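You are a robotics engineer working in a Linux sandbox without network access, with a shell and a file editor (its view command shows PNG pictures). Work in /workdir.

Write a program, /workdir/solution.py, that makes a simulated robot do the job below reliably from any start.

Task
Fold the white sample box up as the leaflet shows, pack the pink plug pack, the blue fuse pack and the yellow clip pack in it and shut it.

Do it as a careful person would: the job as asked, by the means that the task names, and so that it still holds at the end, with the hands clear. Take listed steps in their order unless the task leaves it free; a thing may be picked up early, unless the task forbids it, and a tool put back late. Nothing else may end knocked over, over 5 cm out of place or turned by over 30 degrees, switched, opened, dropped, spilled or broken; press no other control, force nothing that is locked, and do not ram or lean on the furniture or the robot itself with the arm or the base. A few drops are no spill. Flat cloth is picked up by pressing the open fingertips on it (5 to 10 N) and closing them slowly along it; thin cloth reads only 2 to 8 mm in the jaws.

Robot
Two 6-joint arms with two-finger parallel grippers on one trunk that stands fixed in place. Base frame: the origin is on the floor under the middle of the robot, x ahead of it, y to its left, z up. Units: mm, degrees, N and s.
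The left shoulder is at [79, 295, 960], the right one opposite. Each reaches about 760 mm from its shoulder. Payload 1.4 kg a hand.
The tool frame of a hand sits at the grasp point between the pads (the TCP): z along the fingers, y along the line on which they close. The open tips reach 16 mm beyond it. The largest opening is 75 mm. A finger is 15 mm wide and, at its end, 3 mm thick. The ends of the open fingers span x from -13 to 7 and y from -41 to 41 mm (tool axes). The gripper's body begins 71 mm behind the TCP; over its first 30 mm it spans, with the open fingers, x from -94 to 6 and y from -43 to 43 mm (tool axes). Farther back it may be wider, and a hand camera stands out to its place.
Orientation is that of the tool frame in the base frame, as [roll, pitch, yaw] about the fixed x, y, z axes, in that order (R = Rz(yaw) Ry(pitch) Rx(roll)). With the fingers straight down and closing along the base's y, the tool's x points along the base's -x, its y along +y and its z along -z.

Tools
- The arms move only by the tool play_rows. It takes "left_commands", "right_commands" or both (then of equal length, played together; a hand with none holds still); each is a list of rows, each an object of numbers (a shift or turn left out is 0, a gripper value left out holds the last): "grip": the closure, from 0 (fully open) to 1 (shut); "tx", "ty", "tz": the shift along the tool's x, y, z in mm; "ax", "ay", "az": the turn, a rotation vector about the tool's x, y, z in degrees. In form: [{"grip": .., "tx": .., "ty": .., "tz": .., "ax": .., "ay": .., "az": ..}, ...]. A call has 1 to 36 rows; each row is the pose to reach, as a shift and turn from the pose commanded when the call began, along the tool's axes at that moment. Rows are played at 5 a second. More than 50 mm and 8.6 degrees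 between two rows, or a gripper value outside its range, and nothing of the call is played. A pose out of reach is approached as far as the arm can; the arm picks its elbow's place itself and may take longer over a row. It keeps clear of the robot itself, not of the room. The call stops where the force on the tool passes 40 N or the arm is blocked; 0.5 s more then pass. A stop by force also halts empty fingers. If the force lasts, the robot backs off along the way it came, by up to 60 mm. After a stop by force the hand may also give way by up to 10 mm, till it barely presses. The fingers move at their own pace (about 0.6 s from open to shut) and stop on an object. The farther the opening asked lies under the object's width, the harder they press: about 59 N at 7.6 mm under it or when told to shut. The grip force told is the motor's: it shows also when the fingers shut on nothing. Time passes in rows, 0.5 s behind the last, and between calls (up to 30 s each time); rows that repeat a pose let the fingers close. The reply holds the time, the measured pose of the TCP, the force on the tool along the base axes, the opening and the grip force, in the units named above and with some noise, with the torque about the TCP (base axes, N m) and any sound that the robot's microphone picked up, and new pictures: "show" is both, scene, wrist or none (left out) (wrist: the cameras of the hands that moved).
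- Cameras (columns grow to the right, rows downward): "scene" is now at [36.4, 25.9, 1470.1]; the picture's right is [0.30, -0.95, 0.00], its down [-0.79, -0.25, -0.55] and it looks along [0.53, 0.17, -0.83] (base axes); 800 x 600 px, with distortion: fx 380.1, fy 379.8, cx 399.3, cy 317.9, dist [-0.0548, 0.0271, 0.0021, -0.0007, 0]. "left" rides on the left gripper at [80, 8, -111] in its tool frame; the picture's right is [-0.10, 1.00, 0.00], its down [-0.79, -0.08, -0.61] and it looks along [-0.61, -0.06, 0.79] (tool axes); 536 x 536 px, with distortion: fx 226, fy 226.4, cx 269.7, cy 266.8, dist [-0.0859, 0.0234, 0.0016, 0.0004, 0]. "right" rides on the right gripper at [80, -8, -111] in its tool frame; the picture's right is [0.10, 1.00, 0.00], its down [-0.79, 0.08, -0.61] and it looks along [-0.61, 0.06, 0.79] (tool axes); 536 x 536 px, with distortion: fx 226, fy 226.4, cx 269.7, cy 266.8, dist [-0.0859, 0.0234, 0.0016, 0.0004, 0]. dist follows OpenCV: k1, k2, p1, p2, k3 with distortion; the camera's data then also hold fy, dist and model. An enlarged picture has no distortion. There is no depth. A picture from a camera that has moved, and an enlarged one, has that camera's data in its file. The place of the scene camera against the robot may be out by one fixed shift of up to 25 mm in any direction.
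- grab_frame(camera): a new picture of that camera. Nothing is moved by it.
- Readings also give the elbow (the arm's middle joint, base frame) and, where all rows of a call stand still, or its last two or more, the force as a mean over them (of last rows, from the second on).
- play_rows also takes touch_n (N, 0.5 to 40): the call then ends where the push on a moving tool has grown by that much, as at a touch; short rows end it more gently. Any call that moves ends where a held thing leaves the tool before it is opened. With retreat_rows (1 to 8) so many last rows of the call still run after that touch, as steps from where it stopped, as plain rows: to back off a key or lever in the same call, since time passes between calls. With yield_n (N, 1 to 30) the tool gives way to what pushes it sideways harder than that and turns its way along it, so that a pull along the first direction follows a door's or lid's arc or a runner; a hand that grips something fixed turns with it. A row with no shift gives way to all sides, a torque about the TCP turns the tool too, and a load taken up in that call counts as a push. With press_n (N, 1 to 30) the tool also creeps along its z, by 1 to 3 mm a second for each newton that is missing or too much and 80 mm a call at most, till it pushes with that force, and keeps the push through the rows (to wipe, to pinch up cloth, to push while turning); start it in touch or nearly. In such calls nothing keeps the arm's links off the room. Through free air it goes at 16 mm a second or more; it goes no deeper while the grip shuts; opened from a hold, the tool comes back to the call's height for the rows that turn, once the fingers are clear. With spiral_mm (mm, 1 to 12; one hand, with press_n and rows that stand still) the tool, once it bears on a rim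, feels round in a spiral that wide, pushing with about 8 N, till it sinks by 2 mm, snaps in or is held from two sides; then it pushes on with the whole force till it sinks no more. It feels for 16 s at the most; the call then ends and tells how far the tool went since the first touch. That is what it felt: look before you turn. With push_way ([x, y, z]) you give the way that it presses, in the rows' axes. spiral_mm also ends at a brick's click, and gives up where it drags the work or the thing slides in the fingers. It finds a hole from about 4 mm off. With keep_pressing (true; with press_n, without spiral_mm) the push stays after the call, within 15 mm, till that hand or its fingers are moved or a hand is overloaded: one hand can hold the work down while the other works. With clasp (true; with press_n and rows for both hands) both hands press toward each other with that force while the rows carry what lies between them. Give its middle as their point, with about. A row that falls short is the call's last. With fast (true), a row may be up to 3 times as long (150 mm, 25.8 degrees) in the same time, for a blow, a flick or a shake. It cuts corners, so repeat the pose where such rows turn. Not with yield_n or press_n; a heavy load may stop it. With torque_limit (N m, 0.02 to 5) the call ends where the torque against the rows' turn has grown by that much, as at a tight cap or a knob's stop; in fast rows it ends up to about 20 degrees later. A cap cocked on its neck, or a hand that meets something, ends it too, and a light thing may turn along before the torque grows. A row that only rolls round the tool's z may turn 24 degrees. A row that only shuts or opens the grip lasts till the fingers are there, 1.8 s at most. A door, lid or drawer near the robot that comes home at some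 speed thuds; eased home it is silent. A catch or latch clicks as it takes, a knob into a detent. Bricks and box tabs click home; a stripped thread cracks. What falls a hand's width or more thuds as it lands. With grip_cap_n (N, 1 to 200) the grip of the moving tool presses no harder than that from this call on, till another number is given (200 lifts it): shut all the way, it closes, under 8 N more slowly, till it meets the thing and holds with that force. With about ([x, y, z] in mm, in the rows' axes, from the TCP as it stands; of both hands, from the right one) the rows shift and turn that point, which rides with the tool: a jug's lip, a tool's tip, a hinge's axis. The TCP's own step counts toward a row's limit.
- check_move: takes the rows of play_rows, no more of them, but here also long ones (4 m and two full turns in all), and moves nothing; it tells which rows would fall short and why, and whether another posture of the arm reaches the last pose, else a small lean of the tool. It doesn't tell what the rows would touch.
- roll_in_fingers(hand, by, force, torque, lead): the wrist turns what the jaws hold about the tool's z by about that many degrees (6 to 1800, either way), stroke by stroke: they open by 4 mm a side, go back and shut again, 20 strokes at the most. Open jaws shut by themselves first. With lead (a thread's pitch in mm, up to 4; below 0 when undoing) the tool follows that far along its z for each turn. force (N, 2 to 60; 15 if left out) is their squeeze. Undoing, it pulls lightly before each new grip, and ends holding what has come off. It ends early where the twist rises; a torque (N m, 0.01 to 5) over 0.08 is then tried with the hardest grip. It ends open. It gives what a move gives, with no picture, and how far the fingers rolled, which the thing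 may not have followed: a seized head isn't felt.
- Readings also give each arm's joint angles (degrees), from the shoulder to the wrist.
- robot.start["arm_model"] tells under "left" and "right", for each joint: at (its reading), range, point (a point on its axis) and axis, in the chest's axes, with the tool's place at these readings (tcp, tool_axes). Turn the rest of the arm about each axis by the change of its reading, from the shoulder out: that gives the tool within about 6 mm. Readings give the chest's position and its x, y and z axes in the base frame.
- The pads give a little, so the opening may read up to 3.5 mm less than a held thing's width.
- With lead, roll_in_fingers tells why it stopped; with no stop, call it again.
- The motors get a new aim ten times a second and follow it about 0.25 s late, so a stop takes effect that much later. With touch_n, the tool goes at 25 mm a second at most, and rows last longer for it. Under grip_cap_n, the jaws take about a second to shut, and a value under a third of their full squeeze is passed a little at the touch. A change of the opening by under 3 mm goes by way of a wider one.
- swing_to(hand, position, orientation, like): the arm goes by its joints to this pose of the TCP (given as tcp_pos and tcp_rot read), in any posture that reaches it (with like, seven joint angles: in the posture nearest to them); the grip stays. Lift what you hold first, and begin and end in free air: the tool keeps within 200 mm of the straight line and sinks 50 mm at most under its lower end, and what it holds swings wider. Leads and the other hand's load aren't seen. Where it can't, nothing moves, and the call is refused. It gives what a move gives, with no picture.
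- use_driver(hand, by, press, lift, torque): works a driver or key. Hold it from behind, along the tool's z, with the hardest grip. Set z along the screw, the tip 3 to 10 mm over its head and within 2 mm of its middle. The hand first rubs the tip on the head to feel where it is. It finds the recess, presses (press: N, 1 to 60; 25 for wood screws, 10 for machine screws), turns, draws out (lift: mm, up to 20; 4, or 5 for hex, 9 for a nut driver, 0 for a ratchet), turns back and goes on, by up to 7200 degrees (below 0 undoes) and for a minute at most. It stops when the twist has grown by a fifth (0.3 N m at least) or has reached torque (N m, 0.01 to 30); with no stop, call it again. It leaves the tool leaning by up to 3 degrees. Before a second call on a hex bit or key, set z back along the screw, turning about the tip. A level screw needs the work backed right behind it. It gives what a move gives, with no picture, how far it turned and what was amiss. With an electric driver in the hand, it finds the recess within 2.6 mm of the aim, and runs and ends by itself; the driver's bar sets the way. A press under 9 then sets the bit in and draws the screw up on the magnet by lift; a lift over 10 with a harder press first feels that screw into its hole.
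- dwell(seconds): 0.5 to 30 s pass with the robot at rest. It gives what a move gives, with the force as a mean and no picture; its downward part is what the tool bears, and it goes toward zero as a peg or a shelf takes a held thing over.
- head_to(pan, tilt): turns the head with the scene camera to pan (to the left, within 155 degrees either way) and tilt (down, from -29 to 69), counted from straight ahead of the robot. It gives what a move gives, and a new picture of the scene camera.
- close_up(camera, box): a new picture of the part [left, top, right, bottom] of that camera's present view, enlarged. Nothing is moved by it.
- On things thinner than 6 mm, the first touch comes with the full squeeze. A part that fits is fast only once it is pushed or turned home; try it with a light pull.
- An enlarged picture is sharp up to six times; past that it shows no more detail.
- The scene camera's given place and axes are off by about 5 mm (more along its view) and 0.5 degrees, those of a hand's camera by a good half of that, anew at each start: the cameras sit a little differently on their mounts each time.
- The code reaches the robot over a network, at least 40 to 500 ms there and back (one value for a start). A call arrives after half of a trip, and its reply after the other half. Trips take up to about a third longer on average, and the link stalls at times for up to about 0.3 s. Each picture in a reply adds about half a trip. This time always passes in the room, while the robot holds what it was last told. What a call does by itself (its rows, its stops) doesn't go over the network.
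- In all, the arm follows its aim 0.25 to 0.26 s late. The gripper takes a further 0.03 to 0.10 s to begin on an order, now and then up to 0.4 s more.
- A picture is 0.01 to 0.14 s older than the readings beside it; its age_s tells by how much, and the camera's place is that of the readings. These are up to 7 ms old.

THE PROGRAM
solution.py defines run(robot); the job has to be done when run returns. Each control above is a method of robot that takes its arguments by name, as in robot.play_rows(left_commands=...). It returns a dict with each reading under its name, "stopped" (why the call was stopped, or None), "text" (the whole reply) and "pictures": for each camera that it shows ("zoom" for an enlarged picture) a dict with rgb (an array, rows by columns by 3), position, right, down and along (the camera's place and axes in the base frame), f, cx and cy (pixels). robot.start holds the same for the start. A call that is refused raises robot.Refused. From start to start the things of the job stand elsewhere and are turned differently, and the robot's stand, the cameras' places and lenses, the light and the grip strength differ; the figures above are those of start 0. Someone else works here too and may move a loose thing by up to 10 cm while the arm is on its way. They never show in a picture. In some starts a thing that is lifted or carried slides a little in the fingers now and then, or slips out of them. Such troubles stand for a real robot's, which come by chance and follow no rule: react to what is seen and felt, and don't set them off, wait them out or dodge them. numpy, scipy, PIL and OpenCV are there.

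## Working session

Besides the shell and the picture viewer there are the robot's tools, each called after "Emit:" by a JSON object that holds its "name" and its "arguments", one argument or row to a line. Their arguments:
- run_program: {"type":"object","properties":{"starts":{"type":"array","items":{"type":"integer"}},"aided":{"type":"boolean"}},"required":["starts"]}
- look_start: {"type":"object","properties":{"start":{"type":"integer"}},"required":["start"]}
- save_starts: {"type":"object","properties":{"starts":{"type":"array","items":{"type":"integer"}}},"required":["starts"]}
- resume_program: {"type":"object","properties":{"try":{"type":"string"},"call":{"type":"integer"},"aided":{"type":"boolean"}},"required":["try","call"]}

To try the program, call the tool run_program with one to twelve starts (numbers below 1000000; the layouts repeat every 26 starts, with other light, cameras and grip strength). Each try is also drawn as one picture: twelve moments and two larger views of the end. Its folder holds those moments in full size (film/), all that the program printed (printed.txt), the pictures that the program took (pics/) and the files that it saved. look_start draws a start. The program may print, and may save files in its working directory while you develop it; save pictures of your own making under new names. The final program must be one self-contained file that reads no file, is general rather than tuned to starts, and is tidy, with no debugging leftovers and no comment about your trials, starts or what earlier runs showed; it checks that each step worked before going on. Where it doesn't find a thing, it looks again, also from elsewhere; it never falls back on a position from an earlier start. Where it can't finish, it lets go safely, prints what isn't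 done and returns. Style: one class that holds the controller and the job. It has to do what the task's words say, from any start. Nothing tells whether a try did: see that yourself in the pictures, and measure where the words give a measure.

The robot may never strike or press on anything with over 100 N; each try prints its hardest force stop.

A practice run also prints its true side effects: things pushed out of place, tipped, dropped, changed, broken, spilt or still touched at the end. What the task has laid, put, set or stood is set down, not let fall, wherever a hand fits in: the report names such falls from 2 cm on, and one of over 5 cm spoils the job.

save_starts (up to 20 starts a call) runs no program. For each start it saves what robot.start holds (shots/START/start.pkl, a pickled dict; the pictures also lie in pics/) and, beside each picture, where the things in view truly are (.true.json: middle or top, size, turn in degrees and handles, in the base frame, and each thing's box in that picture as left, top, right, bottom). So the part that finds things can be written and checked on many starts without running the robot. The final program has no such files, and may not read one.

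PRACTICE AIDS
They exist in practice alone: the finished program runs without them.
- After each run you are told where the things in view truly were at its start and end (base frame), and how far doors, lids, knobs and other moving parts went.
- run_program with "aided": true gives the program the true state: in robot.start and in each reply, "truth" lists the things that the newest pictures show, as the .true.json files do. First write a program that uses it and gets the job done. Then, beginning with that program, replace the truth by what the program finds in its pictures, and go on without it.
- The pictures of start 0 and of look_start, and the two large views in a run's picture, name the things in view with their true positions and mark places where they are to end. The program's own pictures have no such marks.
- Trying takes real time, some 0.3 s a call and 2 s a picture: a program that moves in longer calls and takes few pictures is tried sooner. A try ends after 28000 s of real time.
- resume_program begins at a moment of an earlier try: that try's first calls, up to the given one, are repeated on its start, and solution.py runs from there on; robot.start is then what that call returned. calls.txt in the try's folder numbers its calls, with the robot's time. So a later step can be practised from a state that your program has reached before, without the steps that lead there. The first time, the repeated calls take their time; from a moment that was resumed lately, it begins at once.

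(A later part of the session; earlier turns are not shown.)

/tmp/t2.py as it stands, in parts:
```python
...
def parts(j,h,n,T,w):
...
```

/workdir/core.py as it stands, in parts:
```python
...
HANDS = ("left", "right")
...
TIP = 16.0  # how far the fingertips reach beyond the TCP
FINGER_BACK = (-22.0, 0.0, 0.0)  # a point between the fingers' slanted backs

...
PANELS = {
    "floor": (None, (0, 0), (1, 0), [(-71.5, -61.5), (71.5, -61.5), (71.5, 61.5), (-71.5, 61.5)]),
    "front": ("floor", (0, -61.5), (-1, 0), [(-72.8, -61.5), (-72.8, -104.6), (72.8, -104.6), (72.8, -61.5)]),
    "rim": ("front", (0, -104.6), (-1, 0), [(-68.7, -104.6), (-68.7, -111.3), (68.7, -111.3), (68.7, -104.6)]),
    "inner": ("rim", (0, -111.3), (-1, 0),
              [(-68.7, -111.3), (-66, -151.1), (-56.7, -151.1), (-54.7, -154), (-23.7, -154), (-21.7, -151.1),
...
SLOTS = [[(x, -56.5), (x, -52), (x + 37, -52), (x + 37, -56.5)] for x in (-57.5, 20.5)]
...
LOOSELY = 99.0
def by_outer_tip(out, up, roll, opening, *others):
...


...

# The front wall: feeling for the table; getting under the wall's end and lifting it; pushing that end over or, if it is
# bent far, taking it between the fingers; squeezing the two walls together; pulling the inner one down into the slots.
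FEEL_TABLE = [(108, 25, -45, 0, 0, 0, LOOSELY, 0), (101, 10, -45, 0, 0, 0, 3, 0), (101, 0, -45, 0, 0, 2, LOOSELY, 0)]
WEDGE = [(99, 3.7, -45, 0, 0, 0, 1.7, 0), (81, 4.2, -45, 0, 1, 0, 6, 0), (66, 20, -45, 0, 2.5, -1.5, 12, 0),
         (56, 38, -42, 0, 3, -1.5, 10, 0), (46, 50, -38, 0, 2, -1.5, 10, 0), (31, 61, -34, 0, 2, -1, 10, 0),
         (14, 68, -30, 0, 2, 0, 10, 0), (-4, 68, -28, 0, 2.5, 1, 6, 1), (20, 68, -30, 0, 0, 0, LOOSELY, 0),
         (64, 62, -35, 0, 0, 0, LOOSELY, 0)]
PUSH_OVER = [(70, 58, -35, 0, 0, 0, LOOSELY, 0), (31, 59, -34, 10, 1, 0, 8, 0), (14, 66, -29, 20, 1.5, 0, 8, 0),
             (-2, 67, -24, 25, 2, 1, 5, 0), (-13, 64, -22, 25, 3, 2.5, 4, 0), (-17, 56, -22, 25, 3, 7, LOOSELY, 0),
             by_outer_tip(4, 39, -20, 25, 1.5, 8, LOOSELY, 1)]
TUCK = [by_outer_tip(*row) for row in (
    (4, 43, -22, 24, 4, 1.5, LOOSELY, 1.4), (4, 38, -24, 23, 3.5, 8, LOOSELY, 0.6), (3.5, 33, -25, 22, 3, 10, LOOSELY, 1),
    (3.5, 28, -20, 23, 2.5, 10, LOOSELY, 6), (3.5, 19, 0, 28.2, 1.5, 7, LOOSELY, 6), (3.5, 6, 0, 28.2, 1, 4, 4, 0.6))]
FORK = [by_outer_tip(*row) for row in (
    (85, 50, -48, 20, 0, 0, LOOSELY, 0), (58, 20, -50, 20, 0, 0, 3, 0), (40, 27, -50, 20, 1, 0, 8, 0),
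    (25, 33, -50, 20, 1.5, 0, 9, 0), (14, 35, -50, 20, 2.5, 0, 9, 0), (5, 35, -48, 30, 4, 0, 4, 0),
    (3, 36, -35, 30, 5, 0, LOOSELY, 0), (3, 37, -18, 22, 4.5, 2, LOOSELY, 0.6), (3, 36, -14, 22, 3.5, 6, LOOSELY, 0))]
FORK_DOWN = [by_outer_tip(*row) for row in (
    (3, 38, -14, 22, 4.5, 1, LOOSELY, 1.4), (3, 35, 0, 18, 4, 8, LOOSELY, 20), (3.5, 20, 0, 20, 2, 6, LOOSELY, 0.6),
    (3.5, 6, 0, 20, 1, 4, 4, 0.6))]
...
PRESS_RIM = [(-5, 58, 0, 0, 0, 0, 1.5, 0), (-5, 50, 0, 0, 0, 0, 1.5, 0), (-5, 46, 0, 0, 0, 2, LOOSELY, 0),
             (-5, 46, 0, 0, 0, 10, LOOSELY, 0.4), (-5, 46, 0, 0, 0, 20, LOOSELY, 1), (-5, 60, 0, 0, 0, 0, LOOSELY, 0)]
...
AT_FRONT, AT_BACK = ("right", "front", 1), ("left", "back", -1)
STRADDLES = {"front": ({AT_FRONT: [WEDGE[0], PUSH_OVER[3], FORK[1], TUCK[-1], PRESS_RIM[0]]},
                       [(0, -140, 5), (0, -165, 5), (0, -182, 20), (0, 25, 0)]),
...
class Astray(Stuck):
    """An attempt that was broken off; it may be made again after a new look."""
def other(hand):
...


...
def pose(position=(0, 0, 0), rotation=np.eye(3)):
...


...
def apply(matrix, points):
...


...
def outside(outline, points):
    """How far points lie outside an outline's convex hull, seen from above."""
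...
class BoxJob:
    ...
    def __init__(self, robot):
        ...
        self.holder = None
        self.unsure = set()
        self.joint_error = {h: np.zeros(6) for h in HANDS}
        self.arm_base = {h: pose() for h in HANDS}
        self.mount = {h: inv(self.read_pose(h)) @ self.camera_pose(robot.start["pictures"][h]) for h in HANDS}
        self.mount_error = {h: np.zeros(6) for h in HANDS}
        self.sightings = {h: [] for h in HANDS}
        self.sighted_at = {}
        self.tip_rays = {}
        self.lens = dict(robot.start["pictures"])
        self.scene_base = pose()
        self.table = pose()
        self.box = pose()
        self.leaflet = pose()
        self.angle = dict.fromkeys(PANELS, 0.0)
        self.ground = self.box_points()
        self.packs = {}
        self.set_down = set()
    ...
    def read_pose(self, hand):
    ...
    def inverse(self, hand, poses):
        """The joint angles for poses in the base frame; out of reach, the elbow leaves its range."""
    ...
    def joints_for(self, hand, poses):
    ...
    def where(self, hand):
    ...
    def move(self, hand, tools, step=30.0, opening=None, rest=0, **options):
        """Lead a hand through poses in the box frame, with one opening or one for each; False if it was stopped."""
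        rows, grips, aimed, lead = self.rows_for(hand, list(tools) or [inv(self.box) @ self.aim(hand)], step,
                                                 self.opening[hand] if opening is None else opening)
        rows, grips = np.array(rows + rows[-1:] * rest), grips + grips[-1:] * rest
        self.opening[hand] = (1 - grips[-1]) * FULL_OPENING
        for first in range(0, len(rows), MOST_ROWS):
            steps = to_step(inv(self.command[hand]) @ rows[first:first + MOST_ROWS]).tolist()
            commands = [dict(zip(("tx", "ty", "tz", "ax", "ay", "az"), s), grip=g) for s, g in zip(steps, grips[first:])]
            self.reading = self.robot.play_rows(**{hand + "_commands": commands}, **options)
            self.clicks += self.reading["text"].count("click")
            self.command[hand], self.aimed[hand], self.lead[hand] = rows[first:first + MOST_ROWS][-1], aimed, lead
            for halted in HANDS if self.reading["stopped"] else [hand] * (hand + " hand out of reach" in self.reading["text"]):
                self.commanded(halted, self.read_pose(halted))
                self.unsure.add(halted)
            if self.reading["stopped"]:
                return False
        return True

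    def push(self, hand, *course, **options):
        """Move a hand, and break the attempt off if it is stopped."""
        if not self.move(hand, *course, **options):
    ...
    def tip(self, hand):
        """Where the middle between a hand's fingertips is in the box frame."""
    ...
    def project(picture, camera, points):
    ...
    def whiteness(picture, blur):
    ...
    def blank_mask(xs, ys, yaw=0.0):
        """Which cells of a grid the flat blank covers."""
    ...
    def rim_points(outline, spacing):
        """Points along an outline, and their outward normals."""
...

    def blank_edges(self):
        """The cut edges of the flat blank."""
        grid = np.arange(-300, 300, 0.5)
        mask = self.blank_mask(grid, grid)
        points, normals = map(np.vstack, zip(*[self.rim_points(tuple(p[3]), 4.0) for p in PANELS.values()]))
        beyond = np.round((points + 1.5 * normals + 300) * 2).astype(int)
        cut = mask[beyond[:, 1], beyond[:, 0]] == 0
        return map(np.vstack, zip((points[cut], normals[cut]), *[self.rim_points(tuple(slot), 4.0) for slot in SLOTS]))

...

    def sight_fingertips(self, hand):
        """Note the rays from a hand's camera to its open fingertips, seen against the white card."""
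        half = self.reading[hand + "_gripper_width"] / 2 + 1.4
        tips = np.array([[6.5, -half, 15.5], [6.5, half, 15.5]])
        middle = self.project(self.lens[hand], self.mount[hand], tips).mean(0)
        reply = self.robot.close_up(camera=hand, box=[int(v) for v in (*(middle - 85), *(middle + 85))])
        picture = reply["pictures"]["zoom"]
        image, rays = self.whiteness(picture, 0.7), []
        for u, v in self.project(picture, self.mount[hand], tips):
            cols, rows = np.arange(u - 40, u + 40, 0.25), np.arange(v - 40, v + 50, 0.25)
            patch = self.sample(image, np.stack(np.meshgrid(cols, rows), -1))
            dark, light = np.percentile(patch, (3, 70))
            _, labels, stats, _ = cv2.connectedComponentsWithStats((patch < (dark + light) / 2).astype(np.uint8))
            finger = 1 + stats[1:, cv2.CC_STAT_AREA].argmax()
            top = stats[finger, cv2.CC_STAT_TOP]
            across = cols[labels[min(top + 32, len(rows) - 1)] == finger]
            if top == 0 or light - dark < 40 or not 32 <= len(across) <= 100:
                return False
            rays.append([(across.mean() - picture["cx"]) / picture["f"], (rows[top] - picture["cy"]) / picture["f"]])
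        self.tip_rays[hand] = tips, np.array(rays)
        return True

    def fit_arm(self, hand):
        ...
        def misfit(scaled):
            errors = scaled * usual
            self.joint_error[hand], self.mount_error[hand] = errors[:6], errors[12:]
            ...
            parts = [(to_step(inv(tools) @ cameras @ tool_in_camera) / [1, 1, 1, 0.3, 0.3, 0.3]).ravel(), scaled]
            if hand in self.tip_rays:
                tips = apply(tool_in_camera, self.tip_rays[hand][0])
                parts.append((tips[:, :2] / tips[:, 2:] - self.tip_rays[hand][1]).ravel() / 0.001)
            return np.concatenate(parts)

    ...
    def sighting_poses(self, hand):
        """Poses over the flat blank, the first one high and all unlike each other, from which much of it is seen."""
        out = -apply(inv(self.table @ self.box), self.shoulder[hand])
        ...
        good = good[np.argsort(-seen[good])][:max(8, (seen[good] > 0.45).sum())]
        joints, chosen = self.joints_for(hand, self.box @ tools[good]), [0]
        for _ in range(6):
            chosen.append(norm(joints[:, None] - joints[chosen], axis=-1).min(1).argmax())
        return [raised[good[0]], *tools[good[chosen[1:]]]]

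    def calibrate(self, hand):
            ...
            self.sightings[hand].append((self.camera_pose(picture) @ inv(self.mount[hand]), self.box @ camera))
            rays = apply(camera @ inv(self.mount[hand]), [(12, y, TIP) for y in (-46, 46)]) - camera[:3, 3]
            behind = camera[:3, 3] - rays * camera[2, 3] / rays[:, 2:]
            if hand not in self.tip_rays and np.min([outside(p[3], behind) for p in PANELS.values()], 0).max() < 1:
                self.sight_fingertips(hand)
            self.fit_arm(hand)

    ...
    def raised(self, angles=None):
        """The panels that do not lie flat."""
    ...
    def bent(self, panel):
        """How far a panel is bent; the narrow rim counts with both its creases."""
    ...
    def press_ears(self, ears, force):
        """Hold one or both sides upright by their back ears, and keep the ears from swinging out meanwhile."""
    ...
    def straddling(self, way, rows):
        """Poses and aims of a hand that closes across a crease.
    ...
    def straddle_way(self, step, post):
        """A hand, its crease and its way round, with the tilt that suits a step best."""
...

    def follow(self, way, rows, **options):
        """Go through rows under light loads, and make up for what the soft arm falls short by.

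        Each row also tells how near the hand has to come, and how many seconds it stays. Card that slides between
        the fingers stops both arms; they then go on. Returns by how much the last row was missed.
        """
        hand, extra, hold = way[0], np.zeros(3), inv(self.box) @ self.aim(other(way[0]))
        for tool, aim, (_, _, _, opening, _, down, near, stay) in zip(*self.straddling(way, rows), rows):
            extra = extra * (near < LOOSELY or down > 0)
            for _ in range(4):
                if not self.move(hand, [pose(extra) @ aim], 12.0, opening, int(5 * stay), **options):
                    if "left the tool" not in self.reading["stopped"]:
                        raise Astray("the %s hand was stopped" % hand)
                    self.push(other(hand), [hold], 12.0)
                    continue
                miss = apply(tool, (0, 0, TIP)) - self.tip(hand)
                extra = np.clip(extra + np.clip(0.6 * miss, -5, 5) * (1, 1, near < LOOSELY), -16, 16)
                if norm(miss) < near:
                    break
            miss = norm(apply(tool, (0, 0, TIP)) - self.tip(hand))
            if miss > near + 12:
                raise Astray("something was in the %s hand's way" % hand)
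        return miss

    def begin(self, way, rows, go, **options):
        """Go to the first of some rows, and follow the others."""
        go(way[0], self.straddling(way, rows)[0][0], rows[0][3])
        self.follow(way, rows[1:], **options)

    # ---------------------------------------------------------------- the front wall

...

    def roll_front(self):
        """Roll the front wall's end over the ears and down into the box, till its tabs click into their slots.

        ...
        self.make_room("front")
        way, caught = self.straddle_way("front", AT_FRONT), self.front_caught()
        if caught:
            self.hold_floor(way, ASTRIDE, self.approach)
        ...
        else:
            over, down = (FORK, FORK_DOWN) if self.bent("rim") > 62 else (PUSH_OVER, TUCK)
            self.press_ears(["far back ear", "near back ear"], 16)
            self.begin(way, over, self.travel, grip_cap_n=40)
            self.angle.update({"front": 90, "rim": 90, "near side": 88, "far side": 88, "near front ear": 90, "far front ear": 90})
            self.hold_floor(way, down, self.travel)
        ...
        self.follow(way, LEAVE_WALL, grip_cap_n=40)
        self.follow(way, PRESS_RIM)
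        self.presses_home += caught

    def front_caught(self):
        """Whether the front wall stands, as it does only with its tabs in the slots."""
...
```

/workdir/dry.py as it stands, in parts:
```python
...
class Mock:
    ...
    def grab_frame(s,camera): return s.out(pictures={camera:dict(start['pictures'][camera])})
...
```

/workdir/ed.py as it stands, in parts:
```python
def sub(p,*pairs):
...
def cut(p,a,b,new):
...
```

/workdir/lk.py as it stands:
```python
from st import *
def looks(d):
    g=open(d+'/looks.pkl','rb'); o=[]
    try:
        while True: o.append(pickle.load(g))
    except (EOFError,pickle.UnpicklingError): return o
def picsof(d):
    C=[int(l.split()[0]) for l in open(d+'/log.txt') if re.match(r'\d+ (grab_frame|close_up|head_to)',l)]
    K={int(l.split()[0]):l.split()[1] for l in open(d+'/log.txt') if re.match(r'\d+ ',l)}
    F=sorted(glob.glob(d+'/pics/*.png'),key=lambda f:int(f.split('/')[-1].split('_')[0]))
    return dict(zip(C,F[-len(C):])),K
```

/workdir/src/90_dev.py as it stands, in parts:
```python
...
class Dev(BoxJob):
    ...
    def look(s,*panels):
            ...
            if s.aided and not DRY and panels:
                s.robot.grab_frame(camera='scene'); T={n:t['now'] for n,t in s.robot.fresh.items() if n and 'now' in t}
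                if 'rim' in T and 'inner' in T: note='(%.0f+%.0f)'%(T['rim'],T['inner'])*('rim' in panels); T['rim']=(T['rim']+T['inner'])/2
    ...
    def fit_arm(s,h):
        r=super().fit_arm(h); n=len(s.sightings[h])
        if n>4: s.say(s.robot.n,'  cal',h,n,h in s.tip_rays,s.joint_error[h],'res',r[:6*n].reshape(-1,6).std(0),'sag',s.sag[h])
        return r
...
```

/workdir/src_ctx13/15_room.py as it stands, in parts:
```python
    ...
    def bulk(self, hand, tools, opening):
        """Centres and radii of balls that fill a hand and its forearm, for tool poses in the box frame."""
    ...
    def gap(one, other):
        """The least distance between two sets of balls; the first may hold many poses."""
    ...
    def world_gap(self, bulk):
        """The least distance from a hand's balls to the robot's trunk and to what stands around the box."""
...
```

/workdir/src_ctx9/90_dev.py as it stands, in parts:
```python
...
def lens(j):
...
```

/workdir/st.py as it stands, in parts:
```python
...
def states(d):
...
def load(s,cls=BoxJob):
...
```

```bash
cd /workdir; cat exp/f1.py; cat b; grep 'LOOK.* c[0-9-]' runs/076_start64/log.txt | cut -c1-150; grep 'LOOK.* c[0-9-].*rim' runs/076_start58/log.txt | cut -c1-150; grep -n "s.aided and not DRY" solution.py
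```

```text
def run(robot):
    try: Dev(robot).run()
    except Exception:
        import traceback; t=traceback.format_exc(); open('crash.txt','w').write(t); print('CRASH',t[-200:])
#!/bin/sh
# ./b eN [run call] [grep]
cd /workdir; rm -rf /tmp/dry/*
if [ -n "$2" ] && [ "$2" != - ]; then
 d=$(ls -d runs/$2_*); f=/tmp/state.pkl; python3 -c "
import pickle
g=open('$d/states.pkl','rb'); r=None
try:
    while True:
        k,s=pickle.load(g)
        if k==$3: r=s
except EOFError: open('$f','wb').write(r)
" || exit 1
 python3 build.py exp/$1.py $f
else python3 build.py exp/$1.py; fi && python3 dry.py $4
# 50 LOOK t125/158/20 0.84 0.82 c0.59 [-1.1  0.   0. ] NS=19/20 
# 59 LOOK t156/197/24 0.82 0.85 c0.59 [1.6 0.3 0.2] NS=35/37 
# 70 LOOK t198/244/28 0.84 0.83 c0.33 [10.1 -0.9  0.3] NS=72/73 
# 81 LOOK t240/285/31 0.88 0.88 c0.34 [ 9.8 -0.9  0.3] NS=77/79 
# 100 LOOK t293/365/45 0.64 0.71 0.84 c0.43 [ -2.8 -16.3   6.2] FS=22 
# 110 LOOK t329/403/52 0.64 0.71 0.83 c0.46 [-25.8 -19.4   7.8] FS=34 
# 122 LOOK t376/454/59 0.63 0.68 0.75 c0.58 [-26.1 -19.4   7.8] FS=70 
# 136 LOOK t415/508/66 0.65 0.72 0.79 c0.56 [-26.7 -19.5   7.9] FS=79 
# 152 LOOK t462/572/75 0.66 0.73 0.83 c0.52 [-26.7 -19.5   7.8] FS=64 FBE=94/95 
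# 165 LOOK t512/625/82 0.79 0.75 c0.38 [-25.8 -19.1   7.9] NS=71 NBE=94/95 
# 179 LOOK t564/683/89 0.77 0.68 c0.39 [-25.2 -19.3   8.2] FS=72 FFE=94 
# 196 LOOK t611/739/96 0.79 0.71 c0.34 [-25.  -19.    8.3] NS=70 NFE=88 
# 205 LOOK t641/770/100 0.77 0.68 c0.41 [-23.1 -17.9   7.9] FS=82 
# 214 LOOK t668/799/103 0.8 0.8 c0.31 [-25.4 -18.2   8.2] NS=78 
# 226 LOOK t708/850/110 0.78 0.65 c0.22 [-25.3 -15.5   8. ] rim=5 
# 240 LOOK t747/897/117 0.79 0.63 c0.32 [-24.  -11.7   8.7] rim=10 
# 299 LOOK t822/1003/132 0.6 0.62 0.67 c0.28 [-24.5 -11.2  14.7] front=48 rim=10 
# 348 LOOK t917/1167/165 0.55 0.58 0.58 c0.08 [-22.3  -1.9  15.3] front=50 rim=24 
# 407 LOOK t1047/1360/200 0.52 0.57 0.58 c0.07 [-22.   -1.5  15.8] front=55 rim=87 
# 506 LOOK t1220/1591/234 0.6 0.62 0.65 c0.21 [-24.6  -0.1  16.3] front=53 rim=60 
# 612 LOOK t1382/1769/249 0.82 0.58 c0.43 [-28.8   0.2  15.8] front=91 rim=74 
# 621 LOOK t1408/1798/256 0.74 0.53 c0.43 [-28.9   0.5  15.8] NW=32/32 
# 634 LOOK t1440/1832/262 0.79 0.52 c0.43 [-28.8   0.2  15.5] NW=95/96 
# 643 LOOK t1465/1860/270 0.79 0.55 c0.56 [-28.8   0.2  15.6] FW=0/0 
# 652 LOOK t1491/1887/277 0.8 0.55 c0.57 [-28.8   0.2  15.5] FW=4/4 
# 662 LOOK t1517/1916/284 0.79 0.52 c0.63 [-34.9  -5.9  19.6] FW=31/31 
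# 673 LOOK t1549/1942/289 0.79 0.45 c0.54 [-37.1  -6.6  20. ] FW=94/95 
# 682 LOOK t1575/1965/294 0.78 0.39 c0.62 [-37.3  -6.3  20. ] flap=7/10 
# 691 LOOK t1601/1988/300 0.77 0.27 c0.62 [-35.5 -10.2  20.2] flap=35/35 
# 702 LOOK t1629/2012/304 0.77 0.44 c0.61 [-35.6 -10.1  20.2] flap=54/54 
# 822 LOOK t1803/2203/338 0.62 0.55 0.32 c0.57 [-33.7 -13.3  19.7] back=43/43 lid=0/1 
# 945 LOOK t1911/2378/348 0.59 0.65 0.41 c0.46 [-35.6 -13.4  19.9] back=86/86 lid=78/80 
# 960 LOOK t1939/2413/356 0.57 0.65 0.42 c0.43 [-35.3 -12.4  19.8] back=87/86 lid=77/80 
# 975 LOOK t1966/2484/386 0.57 0.63 0.56 c0.23 [-34.7 -11.2  19.7] back=88/86 lid=78/81 NBE=100/89 NW=93/101 
# 991 LOOK t2017/2531/399 0.55 0.65 0.52 c0.47 [-34.9 -11.   19.9] back=89/87 lid=92/92 NBE=102/89 
# 308 LOOK t914/1042/128 0.85 0.68 c0.59 [-16.3  -5.7  18.1] rim=5 
# 317 LOOK t937/1067/133 0.86 0.69 c0.57 [-15.6  -2.3  18.6] rim=8 
# 356 LOOK t989/1129/139 0.67 0.64 c0.35 [-17.9  -3.1  18.2] front=48 rim=8 
# 409 LOOK t1084/1300/171 0.58 0.57 0.51 c0.37 [-16.6  -0.8  19.2] front=53 rim=14 
# 464 LOOK t1212/1488/203 0.58 0.58 0.52 c0.40 [-17.3   0.2  19.8] front=55 rim=20 
# 517 LOOK t1335/1621/221 0.58 0.58 0.53 c0.29 [-18.2   1.2  20. ] front=88 rim=-1 
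# 571 LOOK t1448/1779/256 0.58 0.58 0.52 c0.40 [-19.    2.   20.2] front=56 rim=36 
# 628 LOOK t1584/1935/287 0.57 0.57 0.53 c0.38 [-19.4   1.5  20.4] front=54 rim=39 
# 685 LOOK t1716/2063/316 0.58 0.58 0.52 c0.37 [-20.2   0.9  20.5] front=55 rim=40 
# 744 LOOK t1852/2210/355 0.49 0.54 0.56 c0.42 [-21.7   0.7  20.5] front=56 rim=40 
# 801 LOOK t1990/2342/377 0.53 0.53 0.49 c0.50 [-22.5   0.1  20.5] front=56 rim=45 
1952:            if s.aided and not DRY and panels:
```

```bash
cd /workdir; ./tf 076_start60 318 480 70 | sed 's/ E[0-9]* [0-9]* S[0-9]* [0-9]*//g'; grep -n -A14 'def panel_pose' src/*.py
```

```text
322 LOOK t855/1045/119 0.54 0.54 0.5 c0.48 [-13.4 7.2 -0.4] f50 r52 | press 2
324 l [1 27.6 62.8][-2 -1 0] w71 f52 r16 i77 | 327 l [-6.3 24.1 33.7][3 1 16] w52 f51 r16 i77 
 == r [-18.3 41.3 -14 22 3.5 6 ] | 331 r [6.6 -114.4 27.6][-0 -1 1] w20 f51 r16 i77 
333 r [7.8 -92.5 38.4][1 -0 -2] w20 f51 r16 i77 | 335 r [7.6 -79 43.8][-1 -2 -0] w20 f64 r16 i77 
337 r [6.7 -67.7 46.3][-2 -3 0] w20 f72 r16 i77 | 339 r [6.8 -53.5 49.6][2 -3 1] w31 f87 r16 i77 
341 r [6.8 -53.5 49.7][0 -2 -1] w31 f87 r16 i77 | 343 r [6.8 -53.7 49.6][0 -1 -0] w31 f86 r16 i77 
345 r [7.1 -55.4 49.4][0 -2 2] w31 f86 r16 i77 | 347 r [7.2 -48.1 49.3][-1 -3 -2] w31 f90 r16 i77 
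349 r [7 -48.6 44.6][-1 -3 0] w23 f90 r19 i85 | 351 r [5.7 -53.9 35 ][0 -2 3] w22 f82 r23 i111 
 == r [-16.5 6 0 20 1 4 ] | 356 r [5.3 -48 43.4][-1 -4 -1] w22 f91 r18 i92 
357 | 4 (right hand): the held thing left the tool; the commanded pose           358 r [5.3 -52 42.6][-0 -1 1] w17 f88 r19 i100 
360 l [2.6 13.8 0.2][3 -1 20] w0 f89 r19 i103 | 362  17 (right hand): the held thing left the tool; the commanded pose
363 r [4.8 -51.7 39.9][-0 -3 8] w18 f89 r22 i111 | 365 l [3.5 14.2 0.3][2 0 19] w0 f89 r22 i111 
369 r [4.3 -50 34.6][-0 -3 7] w18 f91 r26 i116 | 371 r [7 -50.8 27.9][-0 -0 9] w21 f90 r29 i117 
373 r [7.6 -51.5 18.1][-0 0 10] w20 f90 r35 i122 | 375 r [7.8 -51.3 9.8][0 0 7] w20 f90 r38 i123 
377 r [7.8 -51.4 6.1][-0 1 5] w20 f90 r38 i123 | 378  4 (right hand): the held thing left the tool; the commanded pose 
379 r [7 -49.9 5.5][0 2 4] w20 f90 r39 i123 | 381 l [5.8 13.7 1.1][1 -1 18] w0 f90 r38 i123 
 == r [-13 22 0 18 0 0] | 383 r [6.8 -52.1 5.1][-0 0 0] w17 f90 r42 i123 
385 r [7.8 -56.4 4.7][1 3 0] w8 f91 r58 i122 | 387 r [7.5 -55 4.8][-1 1 0] w16 f90 r53 i119 
389 r [7.6 -53.1 17 ][-0 2 -2] w18 f90 r42 i120 | 391 r [7.3 -53.3 22.7][1 3 0] w18 f90 r41 i118 
393 r [7.1 -53.6 24.9][0 3 -1] w18 f89 r40 i117 | 395 r [7 -53.7 25 ][0 2 -0] w18 f89 r40 i117 
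 == r [-3 7 0 0 0 25] | 397 r [7.5 -55.3 24.4][-1 -1 1] w10 f91 r50 i123 
399 r [7.1 -57.8 13.3][1 2 14] w9 f91 r60 i120 | 401 r [5.7 -59.2 2.7][0 2 19] w9 f90 r61 i119 
403 r [4.3 -61.7 -2.3][0 1 27] w9 f90 r61 i118 | == r [-41 64 0 55 0 0]
405 r [6.8 -58.5 1.7][-1 -0 11] w9 f90 r61 i118 | 407 r [7 -56.6 3.9][1 4 -0] w8 f90 r61 i118 
409 r [8 -47.8 13.7][-2 -0 -0] w32 f87 r44 i102 | 411 r [5.3 -50.3 63.4][-0 0 -1] w55 f52 r34 i75 
 == r [-5 60 0 0 0 0] | 413 r [5.3 -58.5 58 ][-2 -3 -1] w15 f42 r34 i76 
415 r [5.6 -57.1 58.5][0 -1 -1] w0 f41 r34 i76 | 417 r [7.2 -55 54.8][-2 -3 1] w0 f40 r34 i81 
419 r [6.3 -54.2 53.7][-1 -0 2] w0 f40 r34 i82 | 421 r [6.2 -54.1 53.5][1 2 3] w0 f40 r34 i82 
423 r [6 -55.7 48.4][2 1 1] w0 f37 r35 i83 | 425 r [5 -59.1 39.9][1 2 2] w0 f30 r35 i86 
427 r [-2.6 -77.1 11.3][0 0 2] w0 f1 r36 i92 | 429 r [-5.9 -75.7 2.3][-1 3 11] w0 f-0 r31 i104 
431 r [5.8 -60.4 58.6][1 1 -1] w0 f14 r31 i75 | 440 LOOK t1054/1344/151 0.55 0.55 0.51 c0.37 [-15.9 10.2 0.2] f4 r60 
 press 2 | 442 l [0.5 29.7 62 ][-0 -1 1] w70 f14 r31 i75 
445 LOOK t1094/1358/152 0.77 [-15.9 10.2 0.2] | == r [-18.3 41.3 -14 22 3.5 6 ]
450 r [6.4 -114.1 28.1][-0 -0 -1] w20 f12 r31 i75 | 452 r [7.6 -93.9 35.8][-1 -1 0] w20 f19 r36 i78 
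454 r [7.5 -79.5 44.1][1 -2 0] w20 f28 r43 i89 | 456 r [8.2 -63.3 51.7][-1 -1 2] w20 f37 r40 i88 
458 r [8.2 -63.2 51.8][-1 -1 2] w20 f37 r40 i88 | 460 r [7.9 -63.8 51.2][-0 -3 3] w20 f37 r40 i88 
462 r [8.2 -64.2 51.3][0 -1 4] w20 f35 r40 i88 | 464 r [7.7 -61.1 54 ][-1 -8 5] w30 f34 r41 i88 
466 r [7.6 -60.8 54 ][1 -9 7] w30 f34 r41 i88 | 468 r [7.8 -60.1 54 ][0 -10 8] w30 f35 r41 i88 
470 r [7.2 -52.4 57.4][0 -6 6] w30 f42 r42 i85 | 472 r [12.2 -25.9 69.4][-2 -1 -0] w30 f25 r34 i77 
474 r [4 -35.9 51.1][-1 -1 0] w22 f25 r34 i77 | 476 r [-0.4 -59.2 28.6][-1 -1 2] w22 f10 r34 i80 
 == r [-16.5 6 0 20 1 4 ] | 
src/15_room.py:38:    def panel_pose(self, name, angles=None):
src/15_room.py-39-        """What takes a panel from the flat blank to its place in the box frame; the rim's two creases bend alike."""
src/15_room.py-40-        parent, point, axis, _ = PANELS[name]
src/15_room.py-41-        if parent is None:
src/15_room.py-42-            return pose()
src/15_room.py-43-        crease = pose([*point, CARD / 2], turn("z", np.degrees(np.arctan2(axis[1], axis[0]))))
src/15_room.py-44-        angle = {**self.angle, **(angles or {})}["rim" if name == "inner" else name]
src/15_room.py-45-        return self.panel_pose(parent, angles) @ crease @ pose(rotation=turn("x", angle)) @ inv(crease)
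src/15_room.py-46-
src/15_room.py-47-    def box_points(self, angles=None):
src/15_room.py-48-        """Points along the edges of all panels, in the box frame."""
src/15_room.py-49-        return np.vstack([apply(self.panel_pose(n, angles), self.rim_points(tuple(p[3]), 8.0)[0]) for n, p in PANELS.items()])
src/15_room.py-50-
src/15_room.py-51-    def pack_gap(self, points, names=PACKS):
src/15_room.py-52-        """How far points of the box frame are from the nearest of some packs."""
```

```bash
cd /workdir; cp -r src src_ctx14; cat ed.py; cat > /tmp/e.py <<'E'
from ed import *
sub('00',
('FINGER_BACK = (','OPEN_TIPS = np.array([[6.5, -38.9, 15.5], [6.5, 38.9, 15.5]])  # their corners that the hand\'s camera sees\nFINGER_BACK = ('),
("        self.tip_rays = {}\n","        self.tip_rays = {h: [] for h in HANDS}\n"),
)
cut('00','PUSH_OVER = [','TUCK = [','''STAND_WALL = [(72, 51, -35, 0, 0, 0, LOOSELY, 0), (45, 51, -35, 0, 0, 0, 3, 0), (31, 58, -34, 10, 1, 0, 8, 0),
              (15, 63.5, -29, 20, 1.5, 0, 8, 0), (-1, 64.5, -24, 29, 2.5, 1, 5, 0)]
KEEP_OVER = [by_outer_tip(6, 39, -20, 29, 1.5, 7.5, LOOSELY, 1)]
''')
sub('00',("[WEDGE[0], PUSH_OVER[3],","[WEDGE[0], STAND_WALL[-1],"),
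("# The front wall: feeling for the table; getting under the wall's end and lifting it; pushing that end over or, if it is\n# bent far, taking it between the fingers; squeezing the two walls together; pulling the inner one down into the slots.",
 "# The front wall: feeling for the table; getting under the wall's end and lifting it; standing the wall up by that end and\n# tucking the end in or, if it is bent far already, taking it between the fingers; squeezing the two walls together;\n# pulling the inner one down into the slots."))
sub('20',
('''    def blank_edges(self):
        """The cut edges of the flat blank."""
        grid = np.arange(-300, 300, 0.5)
        mask = self.blank_mask(grid, grid)
        points, normals = map(np.vstack, zip(*[self.rim_points(tuple(p[3]), 4.0) for p in PANELS.values()]))''',
'''    @classmethod
    @cache
    def blank_edges(cls):
        """Points on the cut edges of the flat blank, and their outward normals."""
        grid = np.arange(-300, 300, 0.5)
        mask = cls.blank_mask(grid, grid)
        points, normals = map(np.vstack, zip(*[cls.rim_points(tuple(p[3]), 4.0) for p in PANELS.values()]))'''),
('''        return map(np.vstack, zip((points[cut], normals[cut]), *[self.rim_points(tuple(slot), 4.0) for slot in SLOTS]))''',
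 '''        return tuple(map(np.vstack, zip((points[cut], normals[cut]), *[cls.rim_points(tuple(s), 4.0) for s in SLOTS])))'''),
('''    def sight_fingertips(self, hand):
        """Note the rays from a hand's camera to its open fingertips, seen against the white card."""
        half = self.reading[hand + "_gripper_width"] / 2 + 1.4
        tips = np.array([[6.5, -half, 15.5], [6.5, half, 15.5]])
        middle = self.project(self.lens[hand], self.mount[hand], tips).mean(0)
''','''    def card_around_tips(self, hand, camera):
        """How many pixels of plain card a hand's camera sees around the open fingertips, from a pose over the blank."""
        tips, eye = apply(camera @ inv(self.mount[hand]), OPEN_TIPS), camera[:3, 3]
        behind = eye + (tips - eye) * eye[2] / np.maximum(eye[2] - tips[:, 2:], 1)
        on_card = np.min([outside(p[3], behind) for p in PANELS.values()], 0).max() < 1
        return on_card * cdist(*(self.project(self.lens[hand], camera, p) for p in (tips, self.blank_edges()[0]))).min()

    def sight_fingertips(self, hand):
        """Note the rays from a hand's camera to its open fingertips, if both stand out against the white card."""
        middle = self.project(self.lens[hand], self.mount[hand], OPEN_TIPS).mean(0)
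'''),
('''        image, rays = self.whiteness(picture, 0.7), []
        for u, v in self.project(picture, self.mount[hand], tips):''',
'''        image, expected, found = self.whiteness(picture, 0.7), self.project(picture, self.mount[hand], OPEN_TIPS), []
        for u, v in expected:'''),
('''                return False
            rays.append([(across.mean() - picture["cx"]) / picture["f"], (rows[top] - picture["cy"]) / picture["f"]])
        self.tip_rays[hand] = tips, np.array(rays)
        return True
''','''                return
            found.append((across.mean(), rows[top]))
        if np.ptp((found - expected)[:, 1]) < 0.01 * picture["f"]:
            self.tip_rays[hand].append(np.subtract(found, (picture["cx"], picture["cy"])) / picture["f"])
'''),
('''            if hand in self.tip_rays:
                tips = apply(tool_in_camera, self.tip_rays[hand][0])
                parts.append((tips[:, :2] / tips[:, 2:] - self.tip_rays[hand][1]).ravel() / 0.001)''',
'''            if self.tip_rays[hand]:
                tips = apply(tool_in_camera, OPEN_TIPS)
                parts.append((tips[:, :2] / tips[:, 2:] - np.median(self.tip_rays[hand], 0)).ravel() / 0.001)'''),
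('''        """Poses over the flat blank, the first one high and all unlike each other, from which much of it is seen."""''',
 '''        """Poses over the flat blank, all unlike each other, from which much of it is seen.

        The first one is high, and in the last one the fingertips are seen against plain card.
        """'''),
('''        joints, chosen = self.joints_for(hand, self.box @ tools[good]), [0]
        for _ in range(6):
            chosen.append(norm(joints[:, None] - joints[chosen], axis=-1).min(1).argmax())
        return [raised[good[0]], *tools[good[chosen[1:]]]]''',
'''        joints = self.joints_for(hand, self.box @ tools[good])
        chosen = [0, np.argmax([min(self.card_around_tips(hand, tool @ self.mount[hand]), 30) for tool in tools[good]])]
        for _ in range(5):
            chosen.insert(-1, norm(joints[:, None] - joints[chosen], axis=-1).min(1).argmax())
        return [raised[good[0]], *tools[good[chosen[1:]]]]'''),
('''            rays = apply(camera @ inv(self.mount[hand]), [(12, y, TIP) for y in (-46, 46)]) - camera[:3, 3]
            behind = camera[:3, 3] - rays * camera[2, 3] / rays[:, 2:]
            if hand not in self.tip_rays and np.min([outside(p[3], behind) for p in PANELS.values()], 0).max() < 1:
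''','''            if self.card_around_tips(hand, camera) > 8:
'''))
sub('90',("h in s.tip_rays","len(s.tip_rays[h])"),
("s.robot.grab_frame(camera='scene'); T={n:t['now'] for n,t in s.robot.fresh.items() if n and 'now' in t}",
 """for c in ('scene','left','right'):
                    s.robot.grab_frame(camera=c); T.update({n:t['now'] for n,t in s.robot.fresh.items() if n and 'now' in t})
                    if all(n in T for n in panels+('inner',)*('rim' in panels)): break"""))
sub('15',('''; the rim's two creases bend alike."""''','''.

        The rim's angle is the mean of its two creases', which give way by turns as it is rolled over.
        """'''),
('''"rim" if name == "inner" else name]
''','''"rim" if name == "inner" else name]
        angle += {"rim": 1, "inner": -1}.get(name, 0) * np.interp(angle, (0, 15, 33, 57), (0, -5, 17, 0))
'''))
E
PYTHONPATH=$PYTHONPATH:. python3 /tmp/e.py; cat vt6.py
```

```text
def sub(p,*pairs):
    import glob
    p=glob.glob('/workdir/src/%s*.py'%p)[0] if len(p)==2 else p
    s=open(p).read()
    for a,b in pairs:
        assert s.count(a)==1,(p,a,s.count(a)); s=s.replace(a,b)
    open(p,'w').write(s)
def cut(p,a,b,new):
    import glob
    p=glob.glob('/workdir/src/%s*.py'%p)[0] if len(p)==2 else p
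    s=open(p).read(); assert s.count(a)==1,(a,s.count(a)); i=s.index(a); k=s.index(b,i+1) if b else len(s)
    open(p,'w').write(s[:i]+new+s[k:])
# offline replay of read_angles with both recorded views; truth from looks and from the last traces
from lk import *
from vt4 import getpic
from multiprocessing import Pool
def traced(d):
    T={}; cur={}
    for l in open(d+'/log.txt'):
        m=re.match(r'# (\d+) +[lr] \[',l)
        if m: cur.update({k:float(v) for k,v in re.findall(r'(front|rim|inner|back|lid|flap)=(-?\d+)',l)})
        m=re.match(r'# (\d+) LOOK',l)
        if m:
            t=dict(cur)
            if 'rim' in t and 'inner' in t: t['rim']=(t['rim']+t.pop('inner'))/2
            T[int(m[1])]=t; cur={}
    return T
def cases(d):
    P,K=picsof(d); TR=traced(d)
    for L in looks(d):
        v=[v for c,v in L['views'] if c=='scene' and v]; w=[v for c,v in L['views'] if c=='left' and v]
        if not L['panels'] or not v or v[-1][3]<=0.4: continue
        if len(v)==2: v=v[:1]
        j=load(L['state']); b0=j.box; call,cam,shift,_=v[-1]; j.box=b0@shift; views=[(getpic(P,call),cam)]
        if w and w[-1][3]>0.5: views.append((getpic(P,w[-1][0]),j.box@inv(b0@w[-1][2])@w[-1][1]))
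        yield j,views,L,{**TR.get(L['n'],{}),**L['truth']}
def one(d):
    out=[]
    for j,views,L,T in cases(d):
        if len(sys.argv)>2 and not re.search(sys.argv[2],','.join(L['panels'])): continue
        j.read_angles(views,*L['panels'])
        out.append((d[5:],L['n'],L['panels'],[j.angle[n] for n in L['panels']],[L['got'][n] for n in L['panels']],[T.get(n,np.nan) for n in L['panels']],j.clearness(views,L['panels'])))
    return out
if __name__=='__main__':
    with Pool(2) as p: R=sum(p.map(one,sorted(glob.glob('runs/'+sys.argv[1]))),[])
    E=[]
    for d,n,P,a,g,t,c in R:
        a,g,t=map(np.array,(a,g,t)); e=np.nanmax(np.r_[0,abs(a-t)]); eo=np.nanmax(np.r_[0,abs(g-t)]); E.append((e,eo))
        if e>7 or eo>7 or abs(a-g).max()>7 or c<0.15: print(d,n,[short(x) for x in P],'new',a.round(),'old',g.round(),'true',t.round(),'c%.2f'%c)
    E=np.array(E); print(len(E),'bad new/old',(E>7).sum(0),'mean',np.minimum(E,7).mean(0).round(2).tolist(),'c pct',np.percentile([r[-1] for r in R],[2,10,50]).round(2).tolist())
```

```bash
cd /workdir; cat > /tmp/e.py <<'E'
from ed import *
cut('50','    def follow(self','    def begin(self','''    def follow(self, way, rows, **options):
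        """Go through rows under light loads, and make up for what the soft arm falls short by.

        Each row also tells how near the hand has to come, and how many seconds it stays. Returns by how much the
        last row was missed.
        """
        hand, extra, hold = way[0], np.zeros(3), inv(self.box) @ self.aim(other(way[0]))
        for tool, aim, (_, _, _, opening, _, down, near, stay) in zip(*self.straddling(way, rows), rows):
            extra = extra * (near < LOOSELY or down > 0)
            for _ in range(4):
                done = self.move(hand, [pose(extra) @ aim], 12.0, opening, int(5 * stay), **options)
                miss = apply(tool, (0, 0, TIP)) - self.tip(hand)
                if not done:
                    self.press_anew(other(hand), hold)
                    continue
                extra = np.clip(extra + np.clip(0.6 * miss, -5, 5) * (1, 1, near < LOOSELY), -16, 16)
                if norm(miss) < near:
                    break
            if norm(miss) > near + 12:
                raise Astray("something was in the %s hand's way" % hand)
        return norm(miss)

    def press_anew(self, hand, aim):
        """Card that slides between the fingers stops both arms; after that, but no other stop, the holding hand goes on."""
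        for _ in range(3):
            if "left the tool" in self.reading["stopped"] and self.move(hand, [aim], 12.0):
                return
        raise Astray("the arms were stopped")

''')
sub('50',
('''    def roll_front(self):''','''    def push_over(self, way):
        """Turn the standing wall's end over, pushing a little harder whenever it does not give.

        The push keeps square to the lever from the rim's crease: a steeper one slides off, or bends the inner crease.
        """
        force, last = 3.0, 0.0
        for _ in range(18):
            out, _, up = apply(inv(way[1]), self.tip("right")) + PUSHING_TIP - RIM_CREASE
            lean = np.arctan2(-out, up)
            if lean > np.radians(85):
                self.rim_turned = True
                return
            force, last = min(force + 1.3 * (lean < last + 0.2), 17), lean
            out, _, up = RIM_CREASE - PUSHING_TIP + 21 * np.array([-np.sin(lean), 0, np.cos(lean)])
            slope = np.clip(lean + 0.07, 0.3, 1.27)
            self.follow(way, [(out, up, -22, 29, force * np.cos(slope), force * np.sin(slope), LOOSELY, 0)])
        raise Astray("the front wall's end would not turn over")

    def roll_front(self):'''),
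('''            over, down = (FORK, FORK_DOWN) if self.bent("rim") > 62 else (PUSH_OVER, TUCK)
            self.press_ears(["far back ear", "near back ear"], 16)
            self.begin(way, over, self.travel, grip_cap_n=40)
''','''            over, down = (FORK, FORK_DOWN) if self.rim_turned or self.bent("rim") > 52 else (STAND_WALL, TUCK)
            self.press_ears(["far back ear", "near back ear"], 16)
            self.begin(way, over, self.travel, grip_cap_n=40)
            if over is STAND_WALL:
                self.push_over(way)
'''),
('''        self.follow(way, PRESS_RIM)
''','''        if caught or self.clicks > clicks:
            self.follow(way, PRESS_RIM)
'''),
('''        way, caught = self.straddle_way("front", AT_FRONT), self.front_caught()
''','''        way, caught, clicks = self.straddle_way("front", AT_FRONT), self.front_caught(), self.clicks
'''))
E
PYTHONPATH=$PYTHONPATH:. python3 /tmp/e.py; grep -n 'clicks' src/*.py
```

```text
src/00_head.py:289:        self.clicks = 0
src/10_arm.py:110:            self.clicks += self.reading["text"].count("click")
src/50_front.py:106:        way, caught, clicks = self.straddle_way("front", AT_FRONT), self.front_caught(), self.clicks
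src/50_front.py:122:        if caught or self.clicks > clicks:
src/50_front.py:132:        return self.front_caught() and max(self.clicks, self.presses_home) >= 2
src/90_dev.py:32:            for k,v in dict(set_down=set(),clicks=0,presses_home=0,setbacks=0,unsure=set(),holder=None,leaflet=pose([170,0,0]),packs={}).items(): s.__dict__.setdefault(k,v)
src/90_dev.py:66:            s.clicks+=2*(s.angle['front']>80)
```

```bash
cd /workdir; cat > /tmp/e.py <<'E'
from lk import *
for d,cs in (('57',(219,221,223,225,231,235)),('56',(276,278,280,286)),('64',(313,315,317,327,332,334,336,454)),('52',(278,280,282))):
  d='runs/076_start'+d; S=states(d)
  for c in cs:
    j=load(S[max(k for k in S if k<=c)]); T={h:inv(j.box)@j.where(h) for h in HANDS}
    print(d[-2:],c,'q',j.inverse('right',j.read_pose('right')),'aim',j.aimed['right'],'tip',j.tip('right'),apply(inv(j.box)@j.aim('right'),(0,0,16)),'gap %.0f'%j.gap(j.bulk('left',T['left'],52),j.bulk('right',T['right'],25)),'w %.0f'%j.world_gap(j.bulk('right',T['right'],25)))
E
PYTHONPATH=$PYTHONPATH:. python3 /tmp/e.py | sed 's/\. / /g; s/\.\]/]/g; s/  */ /g; s/\[ /[/g'; sed -n 1,37p src/15_room.py
```

```text
57 219 q [38.6 41.6 97.5 -4.5 -12.2 44.4] aim [39 41.5 97.9 -4.7 -12.3 44.4] tip [8.2 -95.8 63.4] [5 -92.6 62.8] gap 110 w 75
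57 221 q [41.5 42.1 93.1 1.4 -6.7 43.4] aim [42 42.1 92.9 1.7 -7.6 43.4] tip [7.8 -83.6 67 ] [3.3 -78 67.4] gap 99 w 81
57 223 q [44.3 44.1 87.8 7.8 -1.8 42.6] aim [45 44.4 87.5 8.4 -2.7 42.7] tip [4 -72.1 62.5] [-2.8 -65.7 59.9] gap 87 w 81
57 225 q [45.7 46.4 83.2 13 1.1 42.5] aim [46.9 47 83.7 12.1 -1 43 ] tip [2.6 -68.1 56 ] [-9.6 -53.5 49.8] gap 81 w 80
57 231 q [46.2 48 78.4 18.8 2.4 42.6] aim [47.6 48.3 78.4 16 -0.6 43.5] tip [2.6 -67 57.2] [-3.7 -42 60.9] gap 80 w 87
57 235 q [47.2 50.5 74.3 23.5 6.3 42.2] aim [48.7 54.9 75.7 22.8 3.3 42.9] tip [2.3 -70.8 48.4] [-28.6 -63.3 -0.1] gap 82 w 82
56 276 q [42.4 43 90.9 2.7 -8.5 37.8] aim [42.8 43 90.8 3.4 -9.4 37.5] tip [8.2 -83.1 67.5] [2.8 -78.5 66.9] gap 98 w 81
56 278 q [45.4 44.9 85.8 9.3 -3.4 36.7] aim [45.8 45.1 85.8 9.6 -4.4 36.8] tip [2.7 -71.7 61.6] [-3.7 -66.3 59 ] gap 86 w 81
56 280 q [46.9 46.8 81.9 13.2 -1.1 36.8] aim [47.8 47.7 82 13.3 -2.7 36.9] tip [0.8 -63.3 58.2] [-9.8 -54.1 49.2] gap 77 w 81
56 286 q [46.9 48.1 78.1 17.8 -1.2 36.4] aim [47.5 48.8 77.8 16.4 -2.9 36.7] tip [1.2 -63.5 59.3] [-1 -51.3 57.4] gap 78 w 87
64 313 q [30.2 49.4 77.9 16.7 -18.1 28.1] aim [30.9 48.8 78.5 16.1 -18.7 28.2] tip [7.2 -84.7 62.5] [4.2 -76.3 66.9] gap 102 w 89
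64 315 q [33.5 50 74.6 20.6 -11.8 27.6] aim [34.2 50.1 74.6 21.1 -13.2 27.9] tip [5.4 -70.8 62.7] [-1.4 -62.1 62 ] gap 89 w 92
64 317 q [35.1 51.4 71.6 23.8 -9.6 27.6] aim [36.3 52 72.3 23.5 -11.1 28.3] tip [2.9 -62.7 59.5] [-9.1 -49.1 51.4] gap 80 w 93
64 327 q [36.3 55.2 67 26.6 -8.2 27.7] aim [36.7 58.3 68.9 29.5 -6.4 27 ] tip [2.5 -54.7 43.8] [-28.2 -68.9 -1.1] gap 69 w 82
64 332 q [36.6 53.6 71.7 21.4 -9.7 28.6] aim [37.5 53.3 71.5 20.9 -11.8 29.3] tip [-1.4 -47.5 42.5] [-5.1 -31.5 49 ] gap 42 w 76
64 334 q [35.4 54.6 73 19.4 -13.1 28.5] aim [35.9 56.9 75 22.5 -11.6 28.1] tip [-4.1 -49.8 31.4] [-34.9 -61.4 -7.3] gap 41 w 66
64 336 q [34.7 55 72.9 18.5 -15.2 28.4] aim [34.8 54.7 73.3 18.3 -15.1 28.5] tip [-1.5 -50 31.9] [-2.2 -49.6 32.7] gap 36 w 65
64 454 q [43.4 62 58.6 30.1 10.8 23.3] aim [42.5 65.2 60.7 29 11.8 22.4] tip [4.2 -51.7 15.6] [-9 -72.7 -25.4] gap 29 w 48
52 278 q [40.4 35.1 101.9 14.2 -6.3 62.3] aim [40.6 35.1 101.2 13.5 -6.8 62.5] tip [6.2 -84.3 61.3] [6.5 -76.4 67.6] gap 95 w 80
52 280 q [42.2 39.4 91.8 24.8 -3.2 62.6] aim [42.5 39.6 91.1 23.8 -3.7 63 ] tip [5.4 -73.1 60.5] [4.6 -64.4 64.2] gap 83 w 86
52 282 q [43.2 42.5 85.5 30.3 -1.7 63.3] aim [43.7 43.5 84.8 28.3 -2.3 63.7] tip [4.8 -64.8 58.5] [3 -52.8 57.5] gap 74 w 87
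    # ---------------------------------------------------------------- keeping clear

    @staticmethod
    def finger_balls(opening):
        """Balls (x, y, z, radius in the tool frame) that fill the two fingers."""
        balls = []
        for back in (1.4, 5, 10, 16, 23, 31, 40, 50, 61, 74):
            radius = np.interp(back, (0, 28, 55, 75), (1.35, 3.3, 8.5, 12))
            edge = np.interp(back, (0, 61, 72), (-6, -66, -92))
            for x in np.linspace(7 - radius, edge + radius, 3 + int(back / 14)):
                balls += [(x, s * (opening / 2 + radius), 16 - back, radius) for s in (-1, 1)]
        return np.array(balls)

    def bulk(self, hand, tools, opening):
        """Centres and radii of balls that fill a hand and its forearm, for tool poses in the box frame."""
        balls = [(x, y, -86, 17) for x in (-79, -56, -32, -9) for y in (-28, 0, 28)]
        balls += [(-44, 0, -115, 31), (-44, 0, -140, 31), (-44, 0, -166, 36), (88, 9 if hand == "left" else -9, -122, 20)]
        balls = np.vstack([self.finger_balls(opening), balls, [(x, 0, -128, 11) for x in range(-5, 70, 17)]])
        centres = moved_by(tools, balls[:, :3])
        q = np.radians(self.inverse(hand, inv(self.arm_base[hand]) @ self.box @ tools))[..., None, :]
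        upper, fore, wrist = q[..., 1], q[..., 1] + q[..., 2] - np.radians(ELBOW_BEND), q[..., 1:4].sum(-1)
        along, down, out, radii = np.array([(1, 1, 45, 36), (1, 0.5, 35, 32), (1, 0, 0, 46), (0.8, 0, 0, 46), (0.6, 0, 0, 48),
                                            (0.4, 0, 0, 52), (0.2, 0, 0, 60), (0, 0, 0, 70)]).T
        reach = (SHOULDER_OUT + UPPER_ARM * np.sin(upper) + along * FOREARM * np.sin(fore)
                 + down * WRIST_LINK * np.sin(wrist) - out * np.cos(wrist))
        up = (UPPER_ARM * np.cos(upper) + along * FOREARM * np.cos(fore)
              + down * WRIST_LINK * np.cos(wrist) + out * np.sin(wrist))
        arm = self.shoulder[hand] + np.stack([reach * np.cos(q[..., 0]), reach * np.sin(q[..., 0]), up], -1)
        return np.concatenate([centres, apply(inv(self.box) @ self.arm_base[hand], arm)], -2), np.r_[balls[:, 3], radii]

    @staticmethod
    def gap(one, other):
        """The least distance between two sets of balls; the first may hold many poses."""
        (a, ra), (b, rb) = one, other
        squares = (a ** 2).sum(-1)[..., None] + (b ** 2).sum(-1) - 2 * a @ b.T
        return (np.sqrt(np.maximum(squares, 0)) - rb - ra[:, None]).min((-1, -2))
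```

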